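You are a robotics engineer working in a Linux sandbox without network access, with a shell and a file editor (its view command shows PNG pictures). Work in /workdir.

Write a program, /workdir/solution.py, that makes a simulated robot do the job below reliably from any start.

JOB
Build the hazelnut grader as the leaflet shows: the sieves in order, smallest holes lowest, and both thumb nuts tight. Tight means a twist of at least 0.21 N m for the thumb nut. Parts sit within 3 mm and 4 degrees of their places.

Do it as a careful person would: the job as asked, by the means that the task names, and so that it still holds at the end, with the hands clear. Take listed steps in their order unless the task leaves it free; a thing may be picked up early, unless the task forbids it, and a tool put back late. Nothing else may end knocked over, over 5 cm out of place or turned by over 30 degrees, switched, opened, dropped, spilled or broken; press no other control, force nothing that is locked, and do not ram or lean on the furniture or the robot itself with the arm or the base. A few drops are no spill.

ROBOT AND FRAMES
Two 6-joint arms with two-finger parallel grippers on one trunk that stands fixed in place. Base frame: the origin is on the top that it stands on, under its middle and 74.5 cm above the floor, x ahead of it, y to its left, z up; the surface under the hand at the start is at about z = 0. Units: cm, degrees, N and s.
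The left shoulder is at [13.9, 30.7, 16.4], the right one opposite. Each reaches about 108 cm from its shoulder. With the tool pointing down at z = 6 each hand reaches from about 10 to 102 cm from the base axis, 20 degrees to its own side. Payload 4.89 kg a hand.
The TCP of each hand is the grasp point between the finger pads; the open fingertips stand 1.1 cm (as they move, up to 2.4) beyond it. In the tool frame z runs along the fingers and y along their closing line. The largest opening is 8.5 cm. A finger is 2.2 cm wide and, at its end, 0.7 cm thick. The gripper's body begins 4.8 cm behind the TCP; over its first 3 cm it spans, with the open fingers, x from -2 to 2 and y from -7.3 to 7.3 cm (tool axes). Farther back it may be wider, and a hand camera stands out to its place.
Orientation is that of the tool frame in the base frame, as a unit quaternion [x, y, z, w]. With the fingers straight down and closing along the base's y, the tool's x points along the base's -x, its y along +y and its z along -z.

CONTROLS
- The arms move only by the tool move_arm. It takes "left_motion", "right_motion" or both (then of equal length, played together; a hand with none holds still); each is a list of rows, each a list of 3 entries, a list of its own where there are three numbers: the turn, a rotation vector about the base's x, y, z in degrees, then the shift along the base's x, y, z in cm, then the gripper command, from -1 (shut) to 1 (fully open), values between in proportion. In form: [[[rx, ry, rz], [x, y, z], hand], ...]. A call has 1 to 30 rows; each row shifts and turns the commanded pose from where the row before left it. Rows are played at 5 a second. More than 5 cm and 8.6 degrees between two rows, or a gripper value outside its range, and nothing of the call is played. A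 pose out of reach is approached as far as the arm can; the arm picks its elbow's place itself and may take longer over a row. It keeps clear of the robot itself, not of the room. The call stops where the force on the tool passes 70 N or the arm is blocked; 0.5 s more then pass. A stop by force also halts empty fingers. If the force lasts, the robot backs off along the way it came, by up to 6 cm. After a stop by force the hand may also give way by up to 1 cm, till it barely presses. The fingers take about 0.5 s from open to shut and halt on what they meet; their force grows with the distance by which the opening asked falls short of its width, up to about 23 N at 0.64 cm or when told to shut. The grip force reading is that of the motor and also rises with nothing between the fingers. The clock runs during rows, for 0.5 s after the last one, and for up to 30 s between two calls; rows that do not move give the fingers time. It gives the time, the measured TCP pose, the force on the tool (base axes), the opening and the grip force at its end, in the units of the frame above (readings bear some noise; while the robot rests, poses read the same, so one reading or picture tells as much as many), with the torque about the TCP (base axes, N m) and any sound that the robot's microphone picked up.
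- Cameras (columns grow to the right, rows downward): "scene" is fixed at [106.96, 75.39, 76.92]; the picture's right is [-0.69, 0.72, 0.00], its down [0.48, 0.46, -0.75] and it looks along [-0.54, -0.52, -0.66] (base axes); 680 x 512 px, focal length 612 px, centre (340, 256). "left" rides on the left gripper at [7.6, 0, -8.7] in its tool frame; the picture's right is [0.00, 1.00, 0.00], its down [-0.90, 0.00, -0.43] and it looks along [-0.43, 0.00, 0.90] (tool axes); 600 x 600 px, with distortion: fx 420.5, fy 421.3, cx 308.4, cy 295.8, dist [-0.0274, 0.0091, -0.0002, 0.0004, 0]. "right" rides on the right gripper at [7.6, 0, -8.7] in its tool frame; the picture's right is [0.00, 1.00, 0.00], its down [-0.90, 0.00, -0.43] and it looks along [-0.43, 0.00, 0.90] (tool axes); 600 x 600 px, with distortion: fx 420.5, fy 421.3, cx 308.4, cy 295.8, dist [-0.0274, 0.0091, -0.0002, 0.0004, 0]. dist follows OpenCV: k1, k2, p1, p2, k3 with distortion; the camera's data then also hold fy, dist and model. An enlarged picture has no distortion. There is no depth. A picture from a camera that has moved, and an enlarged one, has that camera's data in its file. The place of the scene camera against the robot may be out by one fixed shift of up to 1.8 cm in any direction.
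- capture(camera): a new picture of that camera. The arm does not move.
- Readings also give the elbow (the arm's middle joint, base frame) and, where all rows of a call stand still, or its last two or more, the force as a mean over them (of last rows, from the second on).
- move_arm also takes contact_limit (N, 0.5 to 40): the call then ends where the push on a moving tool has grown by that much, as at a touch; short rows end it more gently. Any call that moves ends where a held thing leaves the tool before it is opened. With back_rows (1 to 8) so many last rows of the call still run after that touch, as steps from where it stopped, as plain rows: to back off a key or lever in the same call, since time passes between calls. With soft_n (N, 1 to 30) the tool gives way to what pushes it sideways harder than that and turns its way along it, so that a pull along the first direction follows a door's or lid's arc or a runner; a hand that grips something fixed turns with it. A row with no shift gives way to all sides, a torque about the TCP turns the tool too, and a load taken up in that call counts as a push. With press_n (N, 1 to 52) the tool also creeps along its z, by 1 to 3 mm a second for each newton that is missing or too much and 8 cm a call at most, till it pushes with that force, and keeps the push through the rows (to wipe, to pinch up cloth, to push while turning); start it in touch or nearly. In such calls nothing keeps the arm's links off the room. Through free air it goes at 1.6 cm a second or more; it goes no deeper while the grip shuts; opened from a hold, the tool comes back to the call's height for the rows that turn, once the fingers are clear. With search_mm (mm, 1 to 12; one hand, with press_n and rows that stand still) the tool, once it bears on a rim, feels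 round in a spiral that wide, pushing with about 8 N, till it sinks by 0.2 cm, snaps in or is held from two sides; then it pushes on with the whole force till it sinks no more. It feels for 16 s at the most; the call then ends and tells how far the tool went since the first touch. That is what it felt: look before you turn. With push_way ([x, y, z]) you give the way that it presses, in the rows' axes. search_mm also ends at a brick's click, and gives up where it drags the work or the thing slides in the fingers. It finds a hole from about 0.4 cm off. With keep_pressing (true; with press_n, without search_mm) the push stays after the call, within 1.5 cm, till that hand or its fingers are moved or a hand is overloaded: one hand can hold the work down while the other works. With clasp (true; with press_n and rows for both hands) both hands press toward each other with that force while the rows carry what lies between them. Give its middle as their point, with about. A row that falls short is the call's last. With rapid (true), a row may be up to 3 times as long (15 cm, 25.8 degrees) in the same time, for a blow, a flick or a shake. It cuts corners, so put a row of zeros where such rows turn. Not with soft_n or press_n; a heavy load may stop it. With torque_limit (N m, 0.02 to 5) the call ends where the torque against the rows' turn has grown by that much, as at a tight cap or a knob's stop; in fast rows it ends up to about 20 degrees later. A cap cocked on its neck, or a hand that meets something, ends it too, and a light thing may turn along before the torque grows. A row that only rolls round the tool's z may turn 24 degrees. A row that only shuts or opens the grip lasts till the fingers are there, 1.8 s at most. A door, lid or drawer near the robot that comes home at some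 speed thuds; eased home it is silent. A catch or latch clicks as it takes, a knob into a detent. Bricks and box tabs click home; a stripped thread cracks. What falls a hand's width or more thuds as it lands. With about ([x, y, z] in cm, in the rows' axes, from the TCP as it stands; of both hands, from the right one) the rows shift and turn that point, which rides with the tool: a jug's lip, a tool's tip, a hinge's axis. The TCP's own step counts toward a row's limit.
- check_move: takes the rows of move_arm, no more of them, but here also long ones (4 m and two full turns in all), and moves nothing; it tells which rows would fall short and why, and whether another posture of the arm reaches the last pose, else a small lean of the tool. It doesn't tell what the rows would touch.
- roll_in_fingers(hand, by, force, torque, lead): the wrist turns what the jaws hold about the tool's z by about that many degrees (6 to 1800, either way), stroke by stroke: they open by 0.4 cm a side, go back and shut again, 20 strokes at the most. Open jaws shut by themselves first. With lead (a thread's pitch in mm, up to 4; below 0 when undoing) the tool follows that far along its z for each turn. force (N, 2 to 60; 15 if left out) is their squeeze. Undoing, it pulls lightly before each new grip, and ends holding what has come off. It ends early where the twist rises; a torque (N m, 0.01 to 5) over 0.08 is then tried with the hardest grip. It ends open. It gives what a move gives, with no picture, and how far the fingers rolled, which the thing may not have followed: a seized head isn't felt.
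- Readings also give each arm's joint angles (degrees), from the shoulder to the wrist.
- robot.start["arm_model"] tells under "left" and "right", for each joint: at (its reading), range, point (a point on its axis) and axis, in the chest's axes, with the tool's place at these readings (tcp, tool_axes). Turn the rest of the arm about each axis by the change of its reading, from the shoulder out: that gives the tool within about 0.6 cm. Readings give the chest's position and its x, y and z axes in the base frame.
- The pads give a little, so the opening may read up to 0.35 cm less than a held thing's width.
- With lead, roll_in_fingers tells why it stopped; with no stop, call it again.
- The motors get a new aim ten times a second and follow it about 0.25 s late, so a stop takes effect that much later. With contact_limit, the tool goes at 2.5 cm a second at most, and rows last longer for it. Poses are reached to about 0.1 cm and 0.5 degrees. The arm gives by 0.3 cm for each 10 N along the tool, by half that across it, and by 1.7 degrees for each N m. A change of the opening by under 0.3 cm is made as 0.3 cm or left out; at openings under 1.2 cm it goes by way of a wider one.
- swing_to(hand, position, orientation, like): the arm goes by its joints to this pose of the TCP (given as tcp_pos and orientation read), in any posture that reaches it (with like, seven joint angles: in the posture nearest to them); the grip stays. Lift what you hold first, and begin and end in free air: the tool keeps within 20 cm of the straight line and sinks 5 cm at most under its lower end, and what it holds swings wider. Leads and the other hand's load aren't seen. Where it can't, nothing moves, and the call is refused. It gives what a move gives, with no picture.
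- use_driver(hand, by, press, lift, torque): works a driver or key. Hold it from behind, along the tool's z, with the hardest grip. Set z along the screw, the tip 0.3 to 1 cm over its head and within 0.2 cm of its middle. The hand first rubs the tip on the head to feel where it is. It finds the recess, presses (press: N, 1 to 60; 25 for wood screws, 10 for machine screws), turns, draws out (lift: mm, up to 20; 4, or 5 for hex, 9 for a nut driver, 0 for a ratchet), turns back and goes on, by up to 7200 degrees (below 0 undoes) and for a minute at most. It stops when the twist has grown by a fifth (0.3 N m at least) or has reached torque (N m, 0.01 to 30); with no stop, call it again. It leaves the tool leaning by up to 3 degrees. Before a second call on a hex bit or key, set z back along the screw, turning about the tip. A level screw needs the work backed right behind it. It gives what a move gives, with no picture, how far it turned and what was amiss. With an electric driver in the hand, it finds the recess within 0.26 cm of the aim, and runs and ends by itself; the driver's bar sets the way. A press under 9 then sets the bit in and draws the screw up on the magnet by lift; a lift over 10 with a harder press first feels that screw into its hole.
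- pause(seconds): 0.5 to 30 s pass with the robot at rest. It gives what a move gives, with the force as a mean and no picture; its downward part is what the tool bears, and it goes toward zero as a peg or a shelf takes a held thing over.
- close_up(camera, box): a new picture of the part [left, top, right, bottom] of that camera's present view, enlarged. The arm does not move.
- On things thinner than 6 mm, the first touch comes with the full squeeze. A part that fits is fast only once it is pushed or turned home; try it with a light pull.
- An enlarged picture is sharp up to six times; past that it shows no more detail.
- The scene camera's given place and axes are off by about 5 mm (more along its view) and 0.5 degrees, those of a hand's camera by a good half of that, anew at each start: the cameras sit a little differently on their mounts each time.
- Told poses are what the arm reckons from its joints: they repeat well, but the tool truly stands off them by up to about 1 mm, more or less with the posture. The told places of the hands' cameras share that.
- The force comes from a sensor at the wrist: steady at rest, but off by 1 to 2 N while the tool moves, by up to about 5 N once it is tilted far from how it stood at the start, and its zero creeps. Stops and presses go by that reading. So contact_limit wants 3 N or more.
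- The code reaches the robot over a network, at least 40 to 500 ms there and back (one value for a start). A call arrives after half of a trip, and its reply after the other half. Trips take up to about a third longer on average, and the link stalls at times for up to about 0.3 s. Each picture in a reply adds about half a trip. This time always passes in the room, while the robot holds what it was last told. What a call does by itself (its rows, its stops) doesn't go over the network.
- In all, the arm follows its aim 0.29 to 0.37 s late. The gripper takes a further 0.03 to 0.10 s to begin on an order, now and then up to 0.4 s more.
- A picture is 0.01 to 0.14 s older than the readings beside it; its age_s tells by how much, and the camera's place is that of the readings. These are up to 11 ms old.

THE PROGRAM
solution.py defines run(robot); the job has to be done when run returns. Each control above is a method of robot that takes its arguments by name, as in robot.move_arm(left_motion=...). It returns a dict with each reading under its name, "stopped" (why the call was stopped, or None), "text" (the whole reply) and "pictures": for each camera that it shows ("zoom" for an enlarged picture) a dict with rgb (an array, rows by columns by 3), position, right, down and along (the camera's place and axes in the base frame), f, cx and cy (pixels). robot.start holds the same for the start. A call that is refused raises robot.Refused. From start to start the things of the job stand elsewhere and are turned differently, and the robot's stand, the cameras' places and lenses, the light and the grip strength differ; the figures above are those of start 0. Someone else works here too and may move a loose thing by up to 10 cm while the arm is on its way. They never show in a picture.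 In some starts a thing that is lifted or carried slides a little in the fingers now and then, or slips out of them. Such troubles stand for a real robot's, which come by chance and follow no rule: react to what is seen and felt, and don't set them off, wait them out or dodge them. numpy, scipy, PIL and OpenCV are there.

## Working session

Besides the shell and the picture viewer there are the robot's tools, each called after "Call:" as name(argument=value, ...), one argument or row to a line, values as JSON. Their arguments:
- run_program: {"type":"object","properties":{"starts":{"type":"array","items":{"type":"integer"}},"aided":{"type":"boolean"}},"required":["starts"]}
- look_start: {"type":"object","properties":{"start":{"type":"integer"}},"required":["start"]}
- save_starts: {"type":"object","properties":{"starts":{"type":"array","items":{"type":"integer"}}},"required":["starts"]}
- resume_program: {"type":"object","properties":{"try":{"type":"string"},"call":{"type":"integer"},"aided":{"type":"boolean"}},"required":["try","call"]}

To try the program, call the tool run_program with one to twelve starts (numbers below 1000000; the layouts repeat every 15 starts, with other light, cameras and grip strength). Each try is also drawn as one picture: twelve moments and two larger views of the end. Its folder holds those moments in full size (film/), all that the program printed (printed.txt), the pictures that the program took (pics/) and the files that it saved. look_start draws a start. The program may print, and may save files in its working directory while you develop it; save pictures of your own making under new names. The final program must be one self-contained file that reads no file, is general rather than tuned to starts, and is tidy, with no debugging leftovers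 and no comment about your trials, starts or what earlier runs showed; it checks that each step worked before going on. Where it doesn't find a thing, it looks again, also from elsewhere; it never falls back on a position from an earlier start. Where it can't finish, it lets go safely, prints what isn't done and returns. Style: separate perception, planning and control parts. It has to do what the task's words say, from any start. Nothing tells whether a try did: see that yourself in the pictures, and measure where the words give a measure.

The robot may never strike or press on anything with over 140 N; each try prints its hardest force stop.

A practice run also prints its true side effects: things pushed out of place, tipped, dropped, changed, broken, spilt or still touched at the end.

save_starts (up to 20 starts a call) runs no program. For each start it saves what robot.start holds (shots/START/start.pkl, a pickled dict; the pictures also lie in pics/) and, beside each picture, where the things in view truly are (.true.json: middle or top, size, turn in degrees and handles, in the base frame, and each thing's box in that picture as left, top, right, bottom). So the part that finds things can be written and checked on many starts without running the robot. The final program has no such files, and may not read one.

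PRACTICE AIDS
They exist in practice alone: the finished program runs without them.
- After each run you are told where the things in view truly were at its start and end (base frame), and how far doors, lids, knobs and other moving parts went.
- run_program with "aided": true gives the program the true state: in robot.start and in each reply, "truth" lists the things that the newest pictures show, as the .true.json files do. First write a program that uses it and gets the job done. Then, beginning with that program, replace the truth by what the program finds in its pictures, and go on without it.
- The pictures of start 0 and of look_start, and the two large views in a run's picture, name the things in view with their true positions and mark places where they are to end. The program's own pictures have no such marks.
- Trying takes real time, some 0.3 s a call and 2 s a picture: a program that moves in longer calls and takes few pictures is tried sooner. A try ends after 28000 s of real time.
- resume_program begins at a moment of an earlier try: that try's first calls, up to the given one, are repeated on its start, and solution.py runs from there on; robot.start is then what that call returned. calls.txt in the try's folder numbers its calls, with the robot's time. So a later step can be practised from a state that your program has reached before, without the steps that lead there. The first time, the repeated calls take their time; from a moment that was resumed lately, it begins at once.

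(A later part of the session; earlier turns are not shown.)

```bash
cd /workdir && sed -n 331,610p src/d_control.py
```

```text
        if step.kind.spigot:
            return upright(self.find_nest(arm, step, tool), yaw)
        if step.post:
            return upright(self.find_post(arm, step.post, tool_yaw(tool)) + (step.top - POST_TIP) * Z, yaw)
        first, second = (self.find_post(arm, post, tool_yaw(tool)) for post in (-1, 1))
        if abs(np.linalg.norm(second - first) - 2 * POST_OFFSET) > 0.2:
            raise Setback("the posts can't be made out")
        self.stand = upright((first + second) / 2 * [1, 1, 0], np.degrees(np.arctan2(*(second - first)[1::-1])))
        return upright(step.seat(self.stand)[:3, 3], yaw + wrapped(yaw_of(self.stand) - yaw, 180.0))

    def measure(self, arm, part, grip):
        """Looks at a part from just above it and corrects its pose; gives the views."""
        kind = part.kind
        hover = shifted(part.frame @ grip, standoff(kind) * Z)
        if kind.small:
            views = self.stereo(arm, hover, part.frame[:3, 3], 2.6)
        else:
            arm.travel(hover)
            views = [arm.look_at(kind, part.frame, 1.0)]
        fit = fit_level(views, kind, part.frame, 0.9 if kind.small else 1.2, 1.0)
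        if fit.support < SEEN:
            raise Setback(f"the {kind.name} is no longer where it was")
        part.frame = fit.frame
        if part.on_rest:
            part.frame = rest_direction(views, part.frame)
        return views

    def see_load(self, arm):
        """Corrects the pose of the part in the fingers; tells whether it could be made out."""
        load = arm.load
        fit = fit_held(arm.look_at(load.kind, arm.tool @ load.frame, 0.9), load.kind, load.frame)
        if fit.support > SEEN:
            load.frame = fit.frame
        return fit.support > SEEN

    def inspect(self, arm, step):
        """Lifts the open hand off a part that it has let go; gives the part's pose."""
        arm.move(shifted(arm.tool, standoff(step.kind) * Z), pace=2.0)
        span = step.span(self.stand)
        views = self.stereo(arm, arm.tool, span, 0.8) if step.post else [arm.look(span, 0.8)]
        fit = fit_in_place(views, step.kind, step.seat(self.stand), step.entry)
        print("   placed", np.round(fit.frame[:3, 3] - step.seat(self.stand)[:3, 3], 2), round(tilt_of(fit.frame), 1), round(fit.support, 2))
        if fit.support < SEEN:
            raise Setback(f"the {step.kind.name} is not in its place")
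        return fit.frame

    def look_over_place(self, step):
        """Finds the stand anew; gives an arm above a step's place and the pose of the part there, or None."""
        self.find_stand()
        arm, seat = self.arm_for(self.stand[:3, 3]), step.seat(self.stand)
        views = self.stereo(arm, tool_down(at_height(seat, TRANSIT_HEIGHT)[:3, 3]), step.span(self.stand), 0.8)
        fit, least = fit_in_place(views, step.kind, seat, step.entry), CLEARLY_SEEN
        if step.kind.spigot and self.done:  # the rim below looks much the same
            least = max(least, fit_level(views, self.done[-1].kind, self.done[-1].seat(self.stand), 0.4, 0.3).support)
        print("   over", np.round(fit.frame[:3, 3] - seat[:3, 3], 2), round(tilt_of(fit.frame), 1), round(fit.support, 2), round(least, 2))
        return arm, fit.frame if fit.support > least else None

    # ---------------------------------------------------------------- handling

    def next_part(self, kind):
        """The loose part to take next, upright: of the sieves the one with the smallest holes."""
        for _ in range(4):
            if not self.has_enough(kind):
                self.survey(kind)
            parts = sorted((part for part in self.loose if part.kind is kind),
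                           key=lambda part: (part.holes, part.fallen or part.lies_flat, -part.support))
            if kind is SIEVE and len(parts) > 1 and parts[1].holes - parts[0].holes < 0.04:
                raise Setback("the holes of two sieves can't be told apart")
            if parts[0].lies_flat:
                self.perch(parts[0])
            if not parts[0].fallen:
                return parts[0]
            self.tip(self.arm_for(parts[0].middle), parts[0])
        raise Setback(f"the {kind.name} won't stand up")

    def choose_grip(self, arm, part, step):
        plan = plan_grip(arm.side, part, step.seat(self.stand), self.obstacles(but=part))
        if plan is None:
            raise Setback(f"there is no room for the fingers at the {part.kind.name}")
        return plan

    def reach_around(self, arm, part, step):
        """Brings the open fingers down around a part; gives the grip and the yaw that the part is to get."""
        kind = part.kind
        arm.rise()
        arm.grip(open_width(kind))
        grip, yaw = self.choose_grip(arm, part, step)
        self.measure(arm, part, grip)
        if kind.small:
            grip, yaw = self.choose_grip(arm, part, step)
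        tool = part.frame @ grip
        arm.move(at_height(tool, arm.tool[2, 3]), shifted(tool, (kind.grip_depth + 1.8) * Z))
        arm.move(shifted(tool, (kind.grip_depth + 0.6) * Z), pace=0.6)
        if fit_level([arm.look_at(kind, part.frame, 0.6)], kind, part.frame, 0.3, 0.3, 2.0).support < SEEN:
            raise Setback(f"the {kind.name} is no longer under the fingers")
        if arm.feel(tool, 0.3) and arm.tool[2, 3] - tool[2, 3] > kind.overhang + 0.3:
            raise Setback(f"the fingers met something at the {kind.name}")
        return grip, yaw

    def take(self, arm, part, step):
        """Grips a part; gives the yaw that it is to have in its place."""
        grip, yaw = self.reach_around(arm, part, step)
        arm.grip(part.kind.grip_to)
        if not part.kind.is_held(arm.opening):
            raise Setback(f"the fingers missed the {part.kind.name}")
        held = inverse(arm.tool) @ part.frame
        held[1, 3] = inverse(grip)[1, 3]
        arm.load, arm.taken_at = Part(part.kind, held), arm.tool
        self.loose = [other for other in self.loose if other is not part]
        if part.on_rest:
            self.rests.append(Part(REST, part.frame))
        if part.kind is SIEVE and abs(part.foot - MAT) < 0.4:
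            self.vacant.append(at_height(part.frame, MAT)[:3, 3])
        arm.move(shifted(arm.tool, 2.0 * Z), pace=0.6)
        if not self.see_load(arm):
            raise Setback(f"the {part.kind.name} can't be made out in the fingers")
        if part.kind.small:
            arm.move(climb(arm.side, arm.tool, arm.opening, self.obstacles()), pace=3.0)
        return yaw

    def tip(self, arm, part):
        """Takes a fallen part and lays it down on a vacant place, turned by a quarter toward upright."""
        self.loose.remove(part)
        arm.rise()
        arm.grip(open_width(part.kind))
        arm.travel(*raised_clear(arm.side, [tool_down(part.middle + 7.0 * Z)], arm.opening, self.obstacles()))
        part = identify(arm.look(part.middle, 2.6), [part.kind], upright(part.middle + 0.5 * Z))
        if not part or not part.fallen:
            return
        plan = plan_tipping(arm.side, part, self.vacant, self.obstacles())
        if plan is None:
            raise Setback(f"there is no room to stand the {part.kind.name} up")
        taking, placing = plan
        print("   tip", np.round(part.middle, 1), np.round(part.frame[:3, 2], 1), [(np.round(t[:3, 3], 1), round(tool_yaw(t)), round(tilt_of(t)), round(merit(arm.side, t, part.kind, self.obstacles()), 1)) for t in plan])
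        arm.travel(shifted(taking, 4.0 * Z))
        arm.move(shifted(taking, 2.5 * Z), pace=0.6)
        arm.feel(taking, 0.3)
        arm.grip(part.kind.grip_to)
        if not part.kind.is_held(arm.opening):
            raise Setback(f"the fingers missed the {part.kind.name}")
        arm.load, arm.taken_at = Part(part.kind, inverse(arm.tool) @ part.frame), arm.tool
        arm.put_down(placing)
        arm.rise()

    def perch(self, washer):
        """Drags a flat washer, which can't be pinched, onto a corner of the mat, where its sides stand free."""
        arm, corner = self.find_corner(washer)
        for _ in range(25):
            arm.grip(open_width(WASHER))
            views = self.measure(arm, washer, tool_down(2.0 * Z, -yaw_of(washer.frame)))
            if plan_distance(washer.frame, corner) < 3.0:
                corner = locate(views, corner_outline, corner, (0.4, 0.4, 0, 0, 0, 0), 0.05, (1, 1, 0.05, 0, 0, 2)).frame
            if plan_distance(washer.frame, corner @ pose(-PERCH * X)) < 0.08:
                washer.frame = upright(washer.frame[:3, 3], yaw_of(corner))
                return
            stroke = plan_stroke(arm.side, washer, corner, self.obstacles(but=washer))
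            if stroke is None:
                break
            print("   stroke", np.round(washer.frame[:3, 3], 2), np.round(stroke[1][:2, 3], 2), round(tool_yaw(stroke[0])), np.round(corner[:2, 3], 2))
            arm.drag(*stroke)
            washer.frame = shifted(washer.frame, 0.9 * (stroke[1] - stroke[0])[:3, 3])
        raise Setback("a washer can't be brought to the mat's corner")

    def bring_over(self, arm, step, seat):
        """Brings the load to a little above where it enters its place, and looks how it sits in the fingers."""
        above = arm.holding_at(shifted(seat, (step.entry + 1.6) * Z))
        arm.move(at_height(above, max(arm.tool[2, 3], above[2, 3])), above, pace=3.0)
        if not self.see_load(arm):
            raise Setback(f"the {step.kind.name} can't be made out in the fingers")
        arm.move(arm.holding_at(shifted(seat, (step.entry + 0.9) * Z)), pace=0.4)

    def insert(self, arm, step, seat):
        """Feels for the way in at one aim after another; tells whether the load is in far enough to be let go."""
        for aim in step.aims(seat):
            arm.move(arm.holding_at(shifted(aim, (step.entry + 0.35) * Z)), pace=0.4)
            touched = arm.feel(arm.holding_at(shifted(aim, -0.7 * Z)), 0.1 if step.post else 0.15)
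            seen = self.see_load(arm)
            reached = arm.tool @ arm.load.frame
            short = reached[2, 3] - step.top
            print("   down", np.round(reached[:3, 3] - seat[:3, 3], 2), round(tilt_of(reached), 1), touched, seen)
            if touched and step.has_entered(reached) and (seen or short < 0.5):
                return True
            arm.move(shifted(arm.tool, (max(step.entry - short, 0.0) + (0.7 if seen else 1.5)) * Z), pace=0.4)
            if not seen:
                break
        return False

    def set_down(self, arm, step, yaw):
        """Lowers the load into its place and lets go of it there."""
        for _ in range(3):
            seat = self.find_seat(arm, step, yaw)
            self.bring_over(arm, step, seat)
            if self.insert(arm, step, seat):
                return arm.release()
        raise Setback(f"the {step.kind.name} won't go into its place")

    def free_hands(self):
        """Lays down what is held, lets go of what is pinched and lifts both hands clear."""
        for arm in self.arms.values():
            if arm.load:
                arm.put_down(arm.taken_at)
            if arm.asked_opening < max(arm.opening - 0.1, 0.5):
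                arm.grip(arm.opening + 1.2)
            arm.rise()

    # ---------------------------------------------------------------- the steps

    def install(self, step, part):
        """Takes a part to its place; gives the arm that did it and the part's pose there."""
        arm = self.arm_for(part.frame[:3, 3])
        self.set_down(arm, step, self.take(arm, part, step))
        frame = self.inspect(arm, step)
        if not step.is_placed(frame, self.stand):
            raise Setback(f"the {step.kind.name} sits askew")
        return arm, frame

    def tighten(self, arm, step, frame):
        """Runs a nut down its thread till it is tight on its washer, and tries it once more."""
        self.reach_around(arm, Part(NUT, upright(frame[:3, 3], yaw_of(frame))), step)
        tight = any(arm.screw(1080.0) for _ in range(4)) and arm.screw(90.0)
        if not step.is_seated(self.inspect(arm, step), self.stand) or not tight:
            raise Setback("a thumb nut is not tight on its washer")

    def do_step(self, step, resumed):
        """One attempt at a step. A resumed one begins with a look at how far the last one got."""
        arm, frame = self.look_over_place(step) if resumed else (None, None)
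        if frame is None:
            arm, frame = self.install(step, self.next_part(step.kind))
        elif not step.is_placed(frame, self.stand):
            arm, frame = self.install(step, Part(step.kind, frame))
        if step.kind is NUT:
            self.tighten(arm, step, frame)

    def retry(self, action):
        """Does an action, which is told whether it follows a setback; then nothing is taken to be where it was."""
        for attempt in range(ATTEMPTS):
            try:
                if attempt:
                    self.free_hands()
                    self.loose = []
                return action(attempt > 0)
            except Setback as setback:
                if attempt == ATTEMPTS - 1:
                    raise
                print(f"Setback: {setback}.")

    def prepare(self):
        for arm in self.arms.values():
            arm.rise(SURVEY_HEIGHT)
        self.retry(lambda _: self.find_stand())
        for arm in self.arms.values():
            self.retry(lambda _: self.calibrate(arm))

    def advance(self):
        self.retry(lambda resumed: self.do_step(self.to_do[0], resumed))
        self.done.append(self.to_do.pop(0))

    def withdraw(self):
        self.free_hands()
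        for side, arm in self.arms.items():
            arm.travel(tool_down(PARKING[side]))


def run(robot):
    builder = Builder(robot)
    try:
        builder.prepare()
        while builder.to_do:
            builder.advance()
        print("The grader is built and both thumb nuts are tight.")
    except Setback as setback:
        print(f"Giving up: {setback}. Not done: {', '.join(step.kind.name for step in builder.to_do)}.")
    try:
        builder.retry(lambda _: builder.withdraw())
    except Setback as setback:
        print(f"The hands could not withdraw: {setback}.")
```

```bash
cd /workdir && cat dev/replay.py dev/pic.py dev/wrap.py dev/build.py dev/k6.py dev/k3.py dev/v4.py dev/ed.py; ls dev; ls
```

```text
# replay.py run [first last]: replays a recorded try through the current code; lists and draws the fits made in a range of calls
import sys,pickle,glob,time,os
import numpy as np, cv2
os.chdir('/workdir/tmp'); sys.path.insert(0,'/workdir/dev')
import h as H
S=H.S
exec(open('/workdir/dev/wrap.py').read(),S.__dict__); S.DEV['write']=False
def unpack(rep):
    d=dict(rep); d['pictures']={k:{**v,'rgb':cv2.imdecode(v['rgb'],1)} if v['rgb'].ndim<3 else v for k,v in rep['pictures'].items()}; return d
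def folder(run):
    a,_,b=str(run).partition('_'); return glob.glob(f'/workdir/runs/{int(a):03d}_start{b or "*"}')[0]
def load(run):
    f=open(folder(run)+'/rec.pkl','rb'); out=[]
    while True:
        try: out.append(pickle.load(f))
        except EOFError: return out[0] if isinstance(out[0],list) else out
def state(run,name): return pickle.load(open(folder(run)+f'/state_{name}.pkl','rb'))
def getview(run,i,name=0,log=None):
    log=log or load(run); st=state(run,name); nm,k,rep=log[i]; side=k['camera']; pic=list(unpack(rep)['pictures'].values())[0]
    w=next(r[side+'_grip_width'] for _,_,r in log[i::-1] if side+'_grip_width' in r)
    return S.View(pic,S.told_frame(pic)@S.inverse(st['arms'][side][0]),st['arms'][side][1],w)
def truth(log,i,*names): return [(t['name'],t['centre'],t['yaw'],t['tilt'],t['foot_top_z']) for t in log[i][2].get('truth',[]) if any(n in t['name'] for n in names)]
if __name__=='__main__':
    log=load(sys.argv[1]); a,b=int(sys.argv[2]),int(sys.argv[3])
    for i in range(a,min(b+1,len(log))):
        nm,k,r=log[i]; side=k.get('camera') or k.get('hand') or ('left' if 'left_motion' in k else 'right')
        if 't' in r and side+'_tcp_pos' in r:
            T=H.readpose(r,side)
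            print(i,nm[:5],side[0],r['t'],r[side+'_tcp_pos'],'yaw %.1f tilt %.1f'%(S.tool_yaw(T),S.tilt_of(T)),'w',r[side+'_grip_width'],'F',r[side+'_wrist_force'],'T',r[side+'_torque'],(r['stopped'] or '')[:60],*([truth(log,i,*sys.argv[4:])] if sys.argv[4:] else []))
        else: print(i,nm,side[0],k.get('box',''),*([truth(log,i,*sys.argv[4:])] if sys.argv[4:] else []))
# pic.py cols size run:i ...
import sys; sys.path.insert(0,'/workdir/dev')
from replay import *
ims=[]; logs={}
for a in sys.argv[3:]:
    run,i=a.split(':'); logs.setdefault(run,None); logs[run]=logs[run] or load(run)
    for j in i.split(','):
        im=list(unpack(logs[run][int(j)][2])['pictures'].values())[0]['rgb']; im=cv2.resize(im,(int(sys.argv[2]),)*2,interpolation=cv2.INTER_AREA)
        cv2.putText(im,f'{run}:{j}',(4,14),0,.5,(255,255,0),1); ims.append(im)
H.sheet(ims,int(sys.argv[1]),'/workdir/tmp/a.png')


# ---- dev wrapper ----
import pickle as _pk, os as _os, time as _tm, traceback as _tb, sys as _sys
DEV = dict(stop_after=None, state=None, hook=None)
import builtins as _bi
def print(*a):
    if not DEV.get('write', True): return _bi.print(*a)
    with open('log.txt', 'a') as f: _bi.print(*a, file=f)
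    if str(a[0]).startswith(('Setback', 'Giv', '== end', '== x')): _bi.print(str(a[0])[:70])
class _Log:
    def __init__(s): s.n = 0; s.f = open('rec.pkl', 'wb') if DEV.get('write', True) else None
    def __len__(s): return s.n
    def append(s, e):
        s.n += 1
        if s.f: _pk.dump(e, s.f); s.f.flush()
class _Rec:
    def __init__(s, r):
        s._r = r; s.Refused = r.Refused; s.start = r.start; s.log = _Log(); s.t = r.start.get('t'); s.truth = r.start.get('truth')
        s.log.append(('start', {'state': DEV['state']}, s._strip(r.start)))
    def _strip(s, rep):
        if not s.log.f: return None
        d = dict(rep); d['pictures'] = {k: {**v, 'rgb': cv2.imencode('.png', v['rgb'], [cv2.IMWRITE_PNG_COMPRESSION, 1])[1]} for k, v in rep.get('pictures', {}).items() if k != 'scene' and v['rgb'].size}
        return d
    def __getattr__(s, name):
        def f(**k):
            rep = getattr(s._r, name)(**k); s.log.append((name, k, s._strip(rep))); s.t = rep.get('t', s.t)
            if rep.get('stopped') and 'as much as was asked' not in rep['stopped'] and name != 'roll_in_fingers': print('   stop', len(s.log) - 1, name, rep['stopped'][:90])
            return rep
        return f
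def _state(b):
    P = lambda p: p and (p.kind.name, p.frame, p.support, p.holes)
    return dict(rests=[p.frame for p in b.rests], vacant=b.vacant, stand=b.stand, loose=[P(p) for p in b.loose], done=len(b.done),
                arms={k: (a.told_mount, a.mount, a.asked_opening, P(a.load), {**a.lens, 'rgb': np.zeros((600, 600, 0))}, a.tool, a.opening) for k, a in b.arms.items()})
def _restore(robot, st):
    K = {k.name: k for g in GROUPS for k in g}; P = lambda p: p and Part(K[p[0]], *p[1:])
    robot.start = dict(robot.start); robot.start['pictures'] = {k: v[4] for k, v in st['arms'].items()}
    if 'left_tcp_pos' not in robot.start: robot.start.update({k: v for k, v in robot.pause(seconds=.5).items() if k != 'pictures'})
    b = Builder(robot); b.stand = st['stand']; b.vacant = st.get("vacant") or [np.array([x, y, .8]) for x in (37.9, 50.9) for y in (33.5, 47)]; b.rests = [Part(REST, f) for f in st.get("rests", [])]; b.loose = [P(p) for p in st['loose']]
    for _ in range(st['done']): b.done.append(b.to_do.pop(0))
    for k, v in st['arms'].items():
        a = b.arms[k]; a.told_mount, a.mount, a.asked_opening = v[:3]; a.load = P(v[3])
    return b
def _mark(b, rec, name):
    _pk.dump(_state(b), open(f'state_{name}.pkl', 'wb')); print(f'== {name} call {len(rec.log) - 1} t {rec.t}')
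def run(robot):
    rec = _Rec(robot); b = None; globals()['ATTEMPTS'] = DEV.get('attempts', ATTEMPTS)
    try:
        if DEV['state']:
            b = _restore(rec, _pk.loads(DEV['state']))
        else:
            b = Builder(rec)
            if DEV['hook'] and not globals().get('FULL'):
                for arm in b.arms.values(): arm.rise(SURVEY_HEIGHT)
                b.find_stand(); b.calibrate(b.arms['left'])
            else: b.prepare()
            _mark(b, rec, 0)
        if DEV['hook']: DEV['hook'](b, rec)
        else:
            while b.to_do and len(b.done) != DEV['stop_after']:
                b.advance(); _mark(b, rec, len(b.done))
            if not b.to_do: b.withdraw(); _mark(b, rec, 'end')
    except BaseException:
        print(_tb.format_exc()[-900:])
        if b: _mark(b, rec, 'x')
# usage: build.py [final] [stop=N] [state=path] [hook=file]
import sys,glob
src=''.join(open(f).read() for f in sorted(glob.glob('/workdir/src/[a-e]_*.py')))
a=dict(x.split('=') if '=' in x else (x,1) for x in sys.argv[1:])
if 'final' not in a:
    src+=open('/workdir/dev/wrap.py').read()
    if 'attempts' in a: src+=f"DEV['attempts']={a['attempts']}\n"
    if 'stop' in a: src+=f"DEV['stop_after']={a['stop']}\n"
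    if 'state' in a: src+=f"DEV['state']={open(a['state'],'rb').read()!r}\n"
    if 'hook' in a: src+=open(a['hook']).read()+"\nDEV['hook']=hook\n"
compile(src,'solution.py','exec'); open('/workdir/solution.py','w').write(src); print(len(src.splitlines()),'lines')
FULL = True
LAYOUT_X = [43.54, 51.9, 41.67, 51.02, 44.51, 43.13, 51.82, 44.22, 47.98, 55.22, 47.53, 54.65, 44.96, 56.27, 40.72]
def _truth(rec, *names):
    r = rec.pause(seconds=.5)
    return [(t['name'][:6], t['centre'], t['yaw'], t['tilt']) for t in r.get('truth', []) if any(n in t['name'] for n in names)]
def arm_drop(b, rec, kind, row):
    """opens the fingers at a row of the carry, once"""
    arm = b.arms['left']; left = [row]
    def call(control, **k):
        if control == 'move_arm' and arm.load and arm.load.kind is kind and left[0] is not None and (len(k['left_motion']) > 9 and k['left_motion'][0][1][2] > 1.5 or left[0] < row):
            moving = [i for i, r in enumerate(k['left_motion']) if np.linalg.norm(r[1]) > 1]
            if left[0] < len(moving):
                i = moving[left[0]]; w = 2 * (kind.grip_width + .7) / 8.5 - 1
                k['left_motion'] = [[a, s, h if j < i else w] for j, (a, s, h) in enumerate(k['left_motion'][:i + 2])] + [[[0] * 3, [0] * 3, w]] * 5
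                left[0] = None; r = Arm.call(arm, control, **k); print('   DROP', kind.name, row, r['left_tcp_pos'], len(rec.log)); arm.asked_opening = r['left_grip_width']; return r
            left[0] -= len(moving)
        return Arm.call(arm, control, **k)
    arm.call = call
def more_twist(b, rec):
    arm = b.arms['left']; step = b.done[-1]; frame = b.inspect(arm, step); b.reach_around(arm, Part(NUT, upright(frame[:3, 3], yaw_of(frame))), step)
    for t in (.21, .3, .4, .5, .7):
        globals()['TIGHT'] = t; arm.screw(90.0); arm.look_at(NUT, frame, 1.5); print('  twist', t, rec.log.n, _truth(rec, 'stand', 'nut'))
    globals()['TIGHT'] = .3; arm.rise()
def hook(b, rec):
    lay = int(np.argmin(np.abs(np.array(LAYOUT_X) - rec.start['left_tcp_pos'][0]))); print('layout', lay); dead = set()
    rows = [3, 6, 9, 12, 5, 8, 11, 14]
    while b.to_do:
        step = b.to_do[0]
        if step.post in dead: b.to_do.pop(0); continue
        if step.post == 1: arm_drop(b, rec, step.kind, rows[(lay + 3 * [BUFFER, WASHER, NUT].index(step.kind)) % 8]) if (step.kind is not BUFFER or lay % 2) else None
        try: b.advance(); _mark(b, rec, len(b.done))
        except Setback as s:
            print('Giving up', s); _mark(b, rec, f'f{len(b.done)}')
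            if not step.post: return
            dead.add(step.post); b.free_hands()
    if lay % 3 == 0 and b.done[-1].kind is NUT: more_twist(b, rec)
    b.withdraw(); _mark(b, rec, 'end')
def _truth(rec, *names):
    r = rec.pause(seconds=.5)
    return [(t['name'][:6], t['centre'], t['yaw'], t['tilt']) for t in r.get('truth', []) if any(n in t['name'] for n in names)]
def _turn_over(b, arm, part):
    taking, placing = plan_tipping(arm.side, part, b.vacant, b.obstacles())
    arm.rise(); arm.grip(open_width(part.kind)); arm.travel(shifted(taking, 4.0 * Z)); arm.move(shifted(taking, 2.5 * Z), pace=0.6)
    arm.feel(taking, 0.3); arm.grip(part.kind.grip_to); arm.load, arm.taken_at = Part(part.kind, inverse(arm.tool) @ part.frame), arm.tool
    arm.put_down(placing); arm.rise(); return placing @ inverse(taking) @ part.frame
def disturb(b, rec, how, height=30, lean=0, yaw=None):
    step = b.to_do[0]; kind = step.kind; arm = b.arms['left']; part = b.next_part(kind); print('disturb', kind.name, how, height, lean, np.round(part.middle, 1), 'call', len(rec.log))
    if how in ('side', 'flip'):
        b.measure(arm, part, tool_down(1.3 * Z)); b.loose.remove(part)
        end = _turn_over(b, arm, Part(kind, pose(part.middle - 0.5 * Z, turn(180 * X))))
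        if how == 'flip':
            c = transform(end, -.5 * Z); arm.travel(tool_down(c + 7 * Z)); p = identify(arm.look(c, 2.6), [kind], upright(c + .5 * Z))
            _turn_over(b, arm, Part(kind, p.frame @ pose(-Z, turn(180 * X))))
    else:
        b.take(arm, part, step)
        if how == 'flat': arm.put_down(shifted(arm.taken_at, (-12, 0, -.2)))
        else:
            arm.move(pose(at_height(arm.tool, height)[:3, 3], turn(lean * arm.tool[:3, 1]) @ arm.tool[:3, :3])); arm.release(); rec.pause(seconds=3)
        arm.rise()
    b.loose = [p for p in b.loose if p.kind is not kind]
    arm.travel(tool_down((44, 46, 38))); arm.look(); print('   lies', _truth(rec, kind.name))
    # the other one first would hide the test
    nxt = b.next_part
def offset_seat(b, d):
    orig = Builder.find_seat; n = [0]
    def f(arm, step, yaw):
        n[0] += 1; return shifted(orig(b, arm, step, yaw), np.array(d) * (n[0] == 1))
    b.find_seat = f
def go(b, rec):
    b.advance(); _mark(b, rec, len(b.done)); print('   ', _truth(rec, 'stand', 'nut', 'washer', 'buffer'))
def more_twist(b, rec):
    arm = b.arms['left']; step = b.done[-1]; frame = b.inspect(arm, step); b.reach_around(arm, Part(NUT, upright(frame[:3, 3], yaw_of(frame))), step)
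    for t in (.21, .3, .4, .5, .7):
        globals()['TIGHT'] = t; arm.screw(90.0); arm.look_at(NUT, frame, 1.5); print('  twist', t, rec.log.n, _truth(rec, 'stand', 'nut'))
    globals()['TIGHT'] = .3; arm.rise()
def hook(b, rec):
    go(b, rec)
    disturb(b, rec, 'side'); offset_seat(b, (-.08, 0, 0)); go(b, rec)
    offset_seat(b, (.1, .05, 0)); go(b, rec)
    disturb(b, rec, 'flat'); offset_seat(b, (0, 0, 0)); go(b, rec)
    offset_seat(b, (-.1, .05, 0)); go(b, rec)
    disturb(b, rec, 'flip'); offset_seat(b, (0, 0, 0)); go(b, rec)
    more_twist(b, rec)
import sys; sys.path.insert(0,'/workdir/dev')
from replay import *
from sol_mod import *
def test(run,i,p,kinds=(BUFFER,WASHER,NUT),log=None):
    v=getview(run,i,0,log); t=time.time(); g=upright(np.array(p)+.5*Z); out=[]
    for K in kinds:
        a=fit_level([v],K,g,.4,1.5); s=f'{K.name[:3]} up {a.support:.2f}'
        if K is not WASHER: b=fit_fallen(v,K,np.array(p)); s+=f' fal {b.support:.2f} z{b.frame[:3,2].round(2)}'
        out.append(s)
    r=identify(v,kinds,g); print(run,i,' | '.join(out),'=>',r and (r.kind.name,r.middle.round(2),round(r.foot,2)),'%.0fs'%(time.time()-t))
    return H.draw(v,[(r.kind.outline,r.frame)] if r else [],mask=False)
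if __name__=='__main__':
    ims=[test('15_8',69,(50.8,46.1,2)),test('15_8',71,(50.8,46.1,2)),test('15_8',56,(62,38.5,1.7)),test('15_0',74,(62.4,58,1.4))]
    H.sheet(ims,4,'/workdir/tmp/a.png',400)
    for run in ('15_8','15_10'):
        log=load(run)
        for i,(nm,k,r) in enumerate(log):
            if nm=='close_up' and k['box'][2]-k['box'][0]==240: print(run,i,k['box'],np.round(patches(getview(run,i,0,log)),1).tolist())
def edit(p,*pairs):
    p='/workdir/src/'+p; s=open(p).read()
    for a,b in pairs:
        assert a in s,(p,a[:60]); s=s.replace(a,b)
    open(p,'w').write(s)
def between(p,a,b,new):
    p='/workdir/src/'+p; s=open(p).read(); i=s.index(a); j=s.index(b,i) if b else len(s); open(p,'w').write(s[:i]+new+s[j:])
build.py
e1.py
e2.py
e3.py
e4.py
ed.py
fits.py
h.py
k1.py
k2.py
k3.py
k4.py
k5.py
k6.py
meas.py
mont.py
p1.py
pic.py
replay.py
s1.py
s2.py
s3.py
s4.py
s5.py
t1.py
t2.py
t3.py
t4.py
t5.py
t6.py
t7.py
t8.py
t9.py
tune.py
u1.py
u2.py
u3.py
u4.py
u5.py
u6.py
u7.py
v1.py
v2.py
v3.py
v4.py
v5.py
v6.py
wrap.py
xlib.py
dev
pics
runs
shots
solution.py
src
start0
tmp
```

```bash
cd /workdir && cat dev/h.py; for r in 34 35 30; do echo == $r; tail -n 32 runs/021_start$r/log.txt | cut -c1-220; done
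```

```text
import sys,pickle,glob,json,time,os
import numpy as np, cv2
src=''.join(open(f).read() for f in sorted(glob.glob('/workdir/src/[a-e]_*.py')))
open('/workdir/tmp/sol_mod.py','w').write(src); sys.path.insert(0,'/workdir/tmp')
from sol_mod import *
import sol_mod as S
np.set_printoptions(precision=3,suppress=True,linewidth=170)
def readpose(r,h): return pose(r[h+'_tcp_pos'],Rotation.from_quat(r[h+'_orientation']).as_matrix())
def mount0(start,h):
    d=pickle.load(open(f'/workdir/shots/{start}/start.pkl','rb')); return inverse(readpose(d,h))@told_frame(d['pictures'][h])
def xview(run,name,start,corr=np.zeros(6)):
    d=pickle.load(open(f'/workdir/runs/{run}/x_{name}.pkl','rb')); d['rgb']=cv2.imread(f'/workdir/runs/{run}/x_{name}.png')[...,::-1].copy()
    h=d['cam']; m=mount0(start,h); tool=told_frame(d)@inverse(m)
    return View(d,tool,m@pose(corr[:3],turn(np.degrees(corr[3:]))),d['read'][h+'_grip_width'])
def draw(view,items,path=None,mask=True):
    im=np.clip(view.image,0,255).astype(np.uint8).copy()
    if mask:
        cs,_=cv2.findContours(view.free,cv2.RETR_LIST,cv2.CHAIN_APPROX_NONE); cv2.drawContours(im,cs,-1,(0,255,255),1)
    for outline,frame in items:
        pts,px,n=outline_in_view(view,outline,frame); ok=view.sees(px)
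        if not ok.any(): continue
        tol=max(1,.014*view.scale(pts.mean(0)))
        off,c,lw=nearest_edges(view,px,n,1.8*tol); c=c*(lw<.35*c)
        for p,o,k,s in zip(px,off,c,ok):
            if s: cv2.circle(im,tuple(np.round(p*16).astype(int)),16,(0,255,0) if abs(o)<tol and k>view.faint else (255,0,255),-1,cv2.LINE_AA,4)
    if path: cv2.imwrite(path,im[...,::-1])
    return im
def sheet(ims,cols,path,size=None):
    if size: ims=[cv2.resize(i,(size,size),interpolation=cv2.INTER_AREA) for i in ims]
    while len(ims)%cols: ims.append(np.zeros_like(ims[0]))
    cv2.imwrite(path,np.vstack([np.hstack(ims[i:i+cols]) for i in range(0,len(ims),cols)])[...,::-1])
def desc(f): return f"{f.frame[:3,3]} yaw {yaw_of(f.frame):.2f} tilt {tilt_of(f.frame):.2f} sup {f.support:.2f} vis {f.in_view:.2f}"
== 34
   down [ 0.02 -0.06  0.38] 0.1 True True
   placed [ 0.07 -0.04 -0.09] 1.3 0.64
== 13 call 368 t 721.2
   DROP washer 8 [51.19, 46.46, 30.59] 382
Setback: the washer slipped out of the fingers.
   over [-0.46  0.25  0.86] 2.5 0.23 0.55
   stroke [53.28 55.31  0.95] [57.8  57.44] 0 [65.94 61.48]
   stroke [57.49 57.34  0.94] [62.03 59.45] 0 [65.94 61.48]
   stroke [61.89 59.24  0.92] [64.47 60.54] 0 [65.94 61.48]
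   stroke [64.38 60.5   0.89] [65.43 61.04] 0 [65.84 61.44]
   stroke [65.35 61.    0.95] [65.45 61.07] 0 [65.86 61.47]
   down [0.1  0.01 0.38] 0.2 True True
   placed [-0.   -0.02 -0.06] 1.8 0.65
== 14 call 491 t 948.0
   down [-0.06  0.01  0.83] 0.1 True True
   placed [-0.01 -0.04  0.62] 0.4 0.8
   screw 1080.0 None [45.83  7.66 27.31]
   screw 1080.0 None [45.93  7.66 26.9 ]
   screw 40.0 the twist at the wrist rose to the torque asked for [45.87  7.64 26.92]
   screw 0.0 the twist at the wrist rose to the torque asked for [45.87  7.63 26.91]
   placed [-0.05 -0.04 -0.09] 0.2 0.76
== 15 call 546 t 1195.5
   DROP thumb nut 3 [56.55, 31.39, 17.98] 561
Setback: the thumb nut slipped out of the fingers.
   over [-0.26  0.42 -0.57] 1.8 0.13 0.55
Setback: the thumb nut won't stand up.
   over [-0.15 -0.47 -0.87] 6.1 0.16 0.55
Setback: the thumb nut won't stand up.
   over [-0.25  0.45 -1.01] 2.6 0.14 0.55
Giving up the thumb nut won't stand up
== f15 call 708 t 1561.7
== end call 711 t 1572.4
== 35
   down [-0.03 -0.02  0.36] 0.3 True True
   placed [ 0.   -0.07 -0.02] 0.9 0.66
== 13 call 515 t 1035.6
   DROP washer 3 [57.04, 46.58, 18.12] 529
Setback: the washer slipped out of the fingers.
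   over [-0.1  -0.03 -0.08] 4.4 0.2 0.55
   stroke [59.99 47.6   1.02] [58.46 52.36] 0 [65.95 61.61]
   stroke [58.48 52.27  1.06] [61.58 56.19] 0 [65.95 61.61]
   stroke [61.59 56.08  0.97] [64.65 60.04] 0 [65.95 61.61]
   stroke [64.66 59.9   0.97] [65.5  61.16] 0 [65.9  61.57]
   down [ 0.01 -0.03  0.26] 0.3 True True
   placed [-0.09 -0.06  0.03] 0.6 0.68
== 14 call 626 t 1256.8
   down [0.02 0.05 1.64] 0.3 True True
   down [-0.03  0.    0.75] 0.2 True True
   placed [-0.05 -0.02  0.74] 0.2 0.64
   screw 1080.0 None [45.98  7.74 27.46]
   screw 1080.0 None [45.97  7.78 27.11]
   screw 41.0 the twist at the wrist rose to the torque asked for [45.95  7.75 27.16]
   screw 56.0 the twist at the wrist rose to the torque asked for [45.94  7.75 27.13]
   placed [-0.05 -0.03 -0.02] 1.3 0.57
== 15 call 685 t 1522.1
   DROP thumb nut 12 [46.82, 21.44, 33.01] 701
Setback: the thumb nut slipped out of the fingers.
   over [ 0.06  0.29 -0.76] 0.8 0.1 0.55
Setback: a thumb nut is nowhere to be seen.
   over [ 0.12  0.27 -0.82] 3.0 0.11 0.55
Setback: a thumb nut is nowhere to be seen.
   over [ 0.07  0.36 -0.94] 5.9 0.13 0.55
Giving up a thumb nut is nowhere to be seen
== f15 call 954 t 1996.1
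== end call 956 t 2019.5
== 30
   screw 55.0 the twist at the wrist rose to the torque asked for [45.91  7.66 27.07]
   placed [-0.1  -0.02  0.  ] 0.9 0.67
== 15 call 606 t 1387.0
   DROP thumb nut 6 [53.26, 31.57, 25.52] 621
Setback: the thumb nut slipped out of the fingers.
   over [-0.28  0.24 -0.67] 1.5 0.13 0.55
Setback: a thumb nut is nowhere to be seen.
   over [-0.04  0.01  0.05] 2.2 0.11 0.55
Setback: a thumb nut is nowhere to be seen.
   over [-0.19  0.34 -0.88] 0.5 0.14 0.55
   tip [51.8 33.3  1.4] [ 0. -0. -1.] [(array([51.2, 33.3,  3.6]), 0, 35, 1.5), (array([52. , 33.5,  3. ]), 0, 50, 1.5)]
   tip [50.2 34.   2.1] [-1.  0. -0.] [(array([50.2, 34. ,  4. ]), -1, 0, 1.5), (array([52. , 33.5,  3. ]), 0, 50, 1.5)]
   down [-0.06  0.02  0.77] 0.0 True True
   placed [-0.02  0.02  0.68] 0.6 0.69
   screw 1060.0 None [45.87 23.25 27.35]
   screw 1060.0 None [45.92 23.3  26.92]
   screw 50.0 the twist at the wrist rose to the torque asked for [45.9  23.31 26.92]
   screw 8.0 the twist at the wrist rose to the torque asked for [46.06 23.24 26.91]
   placed [-0.08  0.03 -0.02] 1.5 0.59
== 16 call 894 t 2093.5
   placed [-0.11  0.04  0.03] 0.6 0.69
   screw 0.0 the twist at the wrist rose to the torque asked for [45.84 23.3  26.98]
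  twist 0.21 913 [('sieve ', [45.8, 15.5, 13.0], 90.0, 0), ('thumb ', [45.8, 23.3, 25.0], 134.0, 0)]
   screw 8.0 the twist at the wrist rose to the torque asked for [45.83 23.29 26.98]
  twist 0.3 918 [('sieve ', [45.8, 15.5, 13.0], 90.0, 0), ('thumb ', [45.8, 23.3, 25.0], 132.0, 0)]
   screw 8.0 the twist at the wrist rose to the torque asked for [45.83 23.3  26.98]
  twist 0.4 923 [('sieve ', [45.8, 15.5, 13.0], 90.0, 0), ('thumb ', [45.8, 23.3, 25.0], 131.0, 0)]
   screw 8.0 the twist at the wrist rose to the torque asked for [45.81 23.3  26.96]
  twist 0.5 928 [('sieve ', [45.8, 15.5, 13.0], 90.0, 0), ('thumb ', [45.8, 23.3, 25.0], 132.0, 0)]
   screw 90.0 None [45.88 23.33 26.92]
  twist 0.7 933 [('sieve ', [45.8, 15.5, 13.0], 90.0, 0), ('thumb ', [45.8, 23.3, 25.0], 131.0, 0)]
== end call 936 t 2217.4
```

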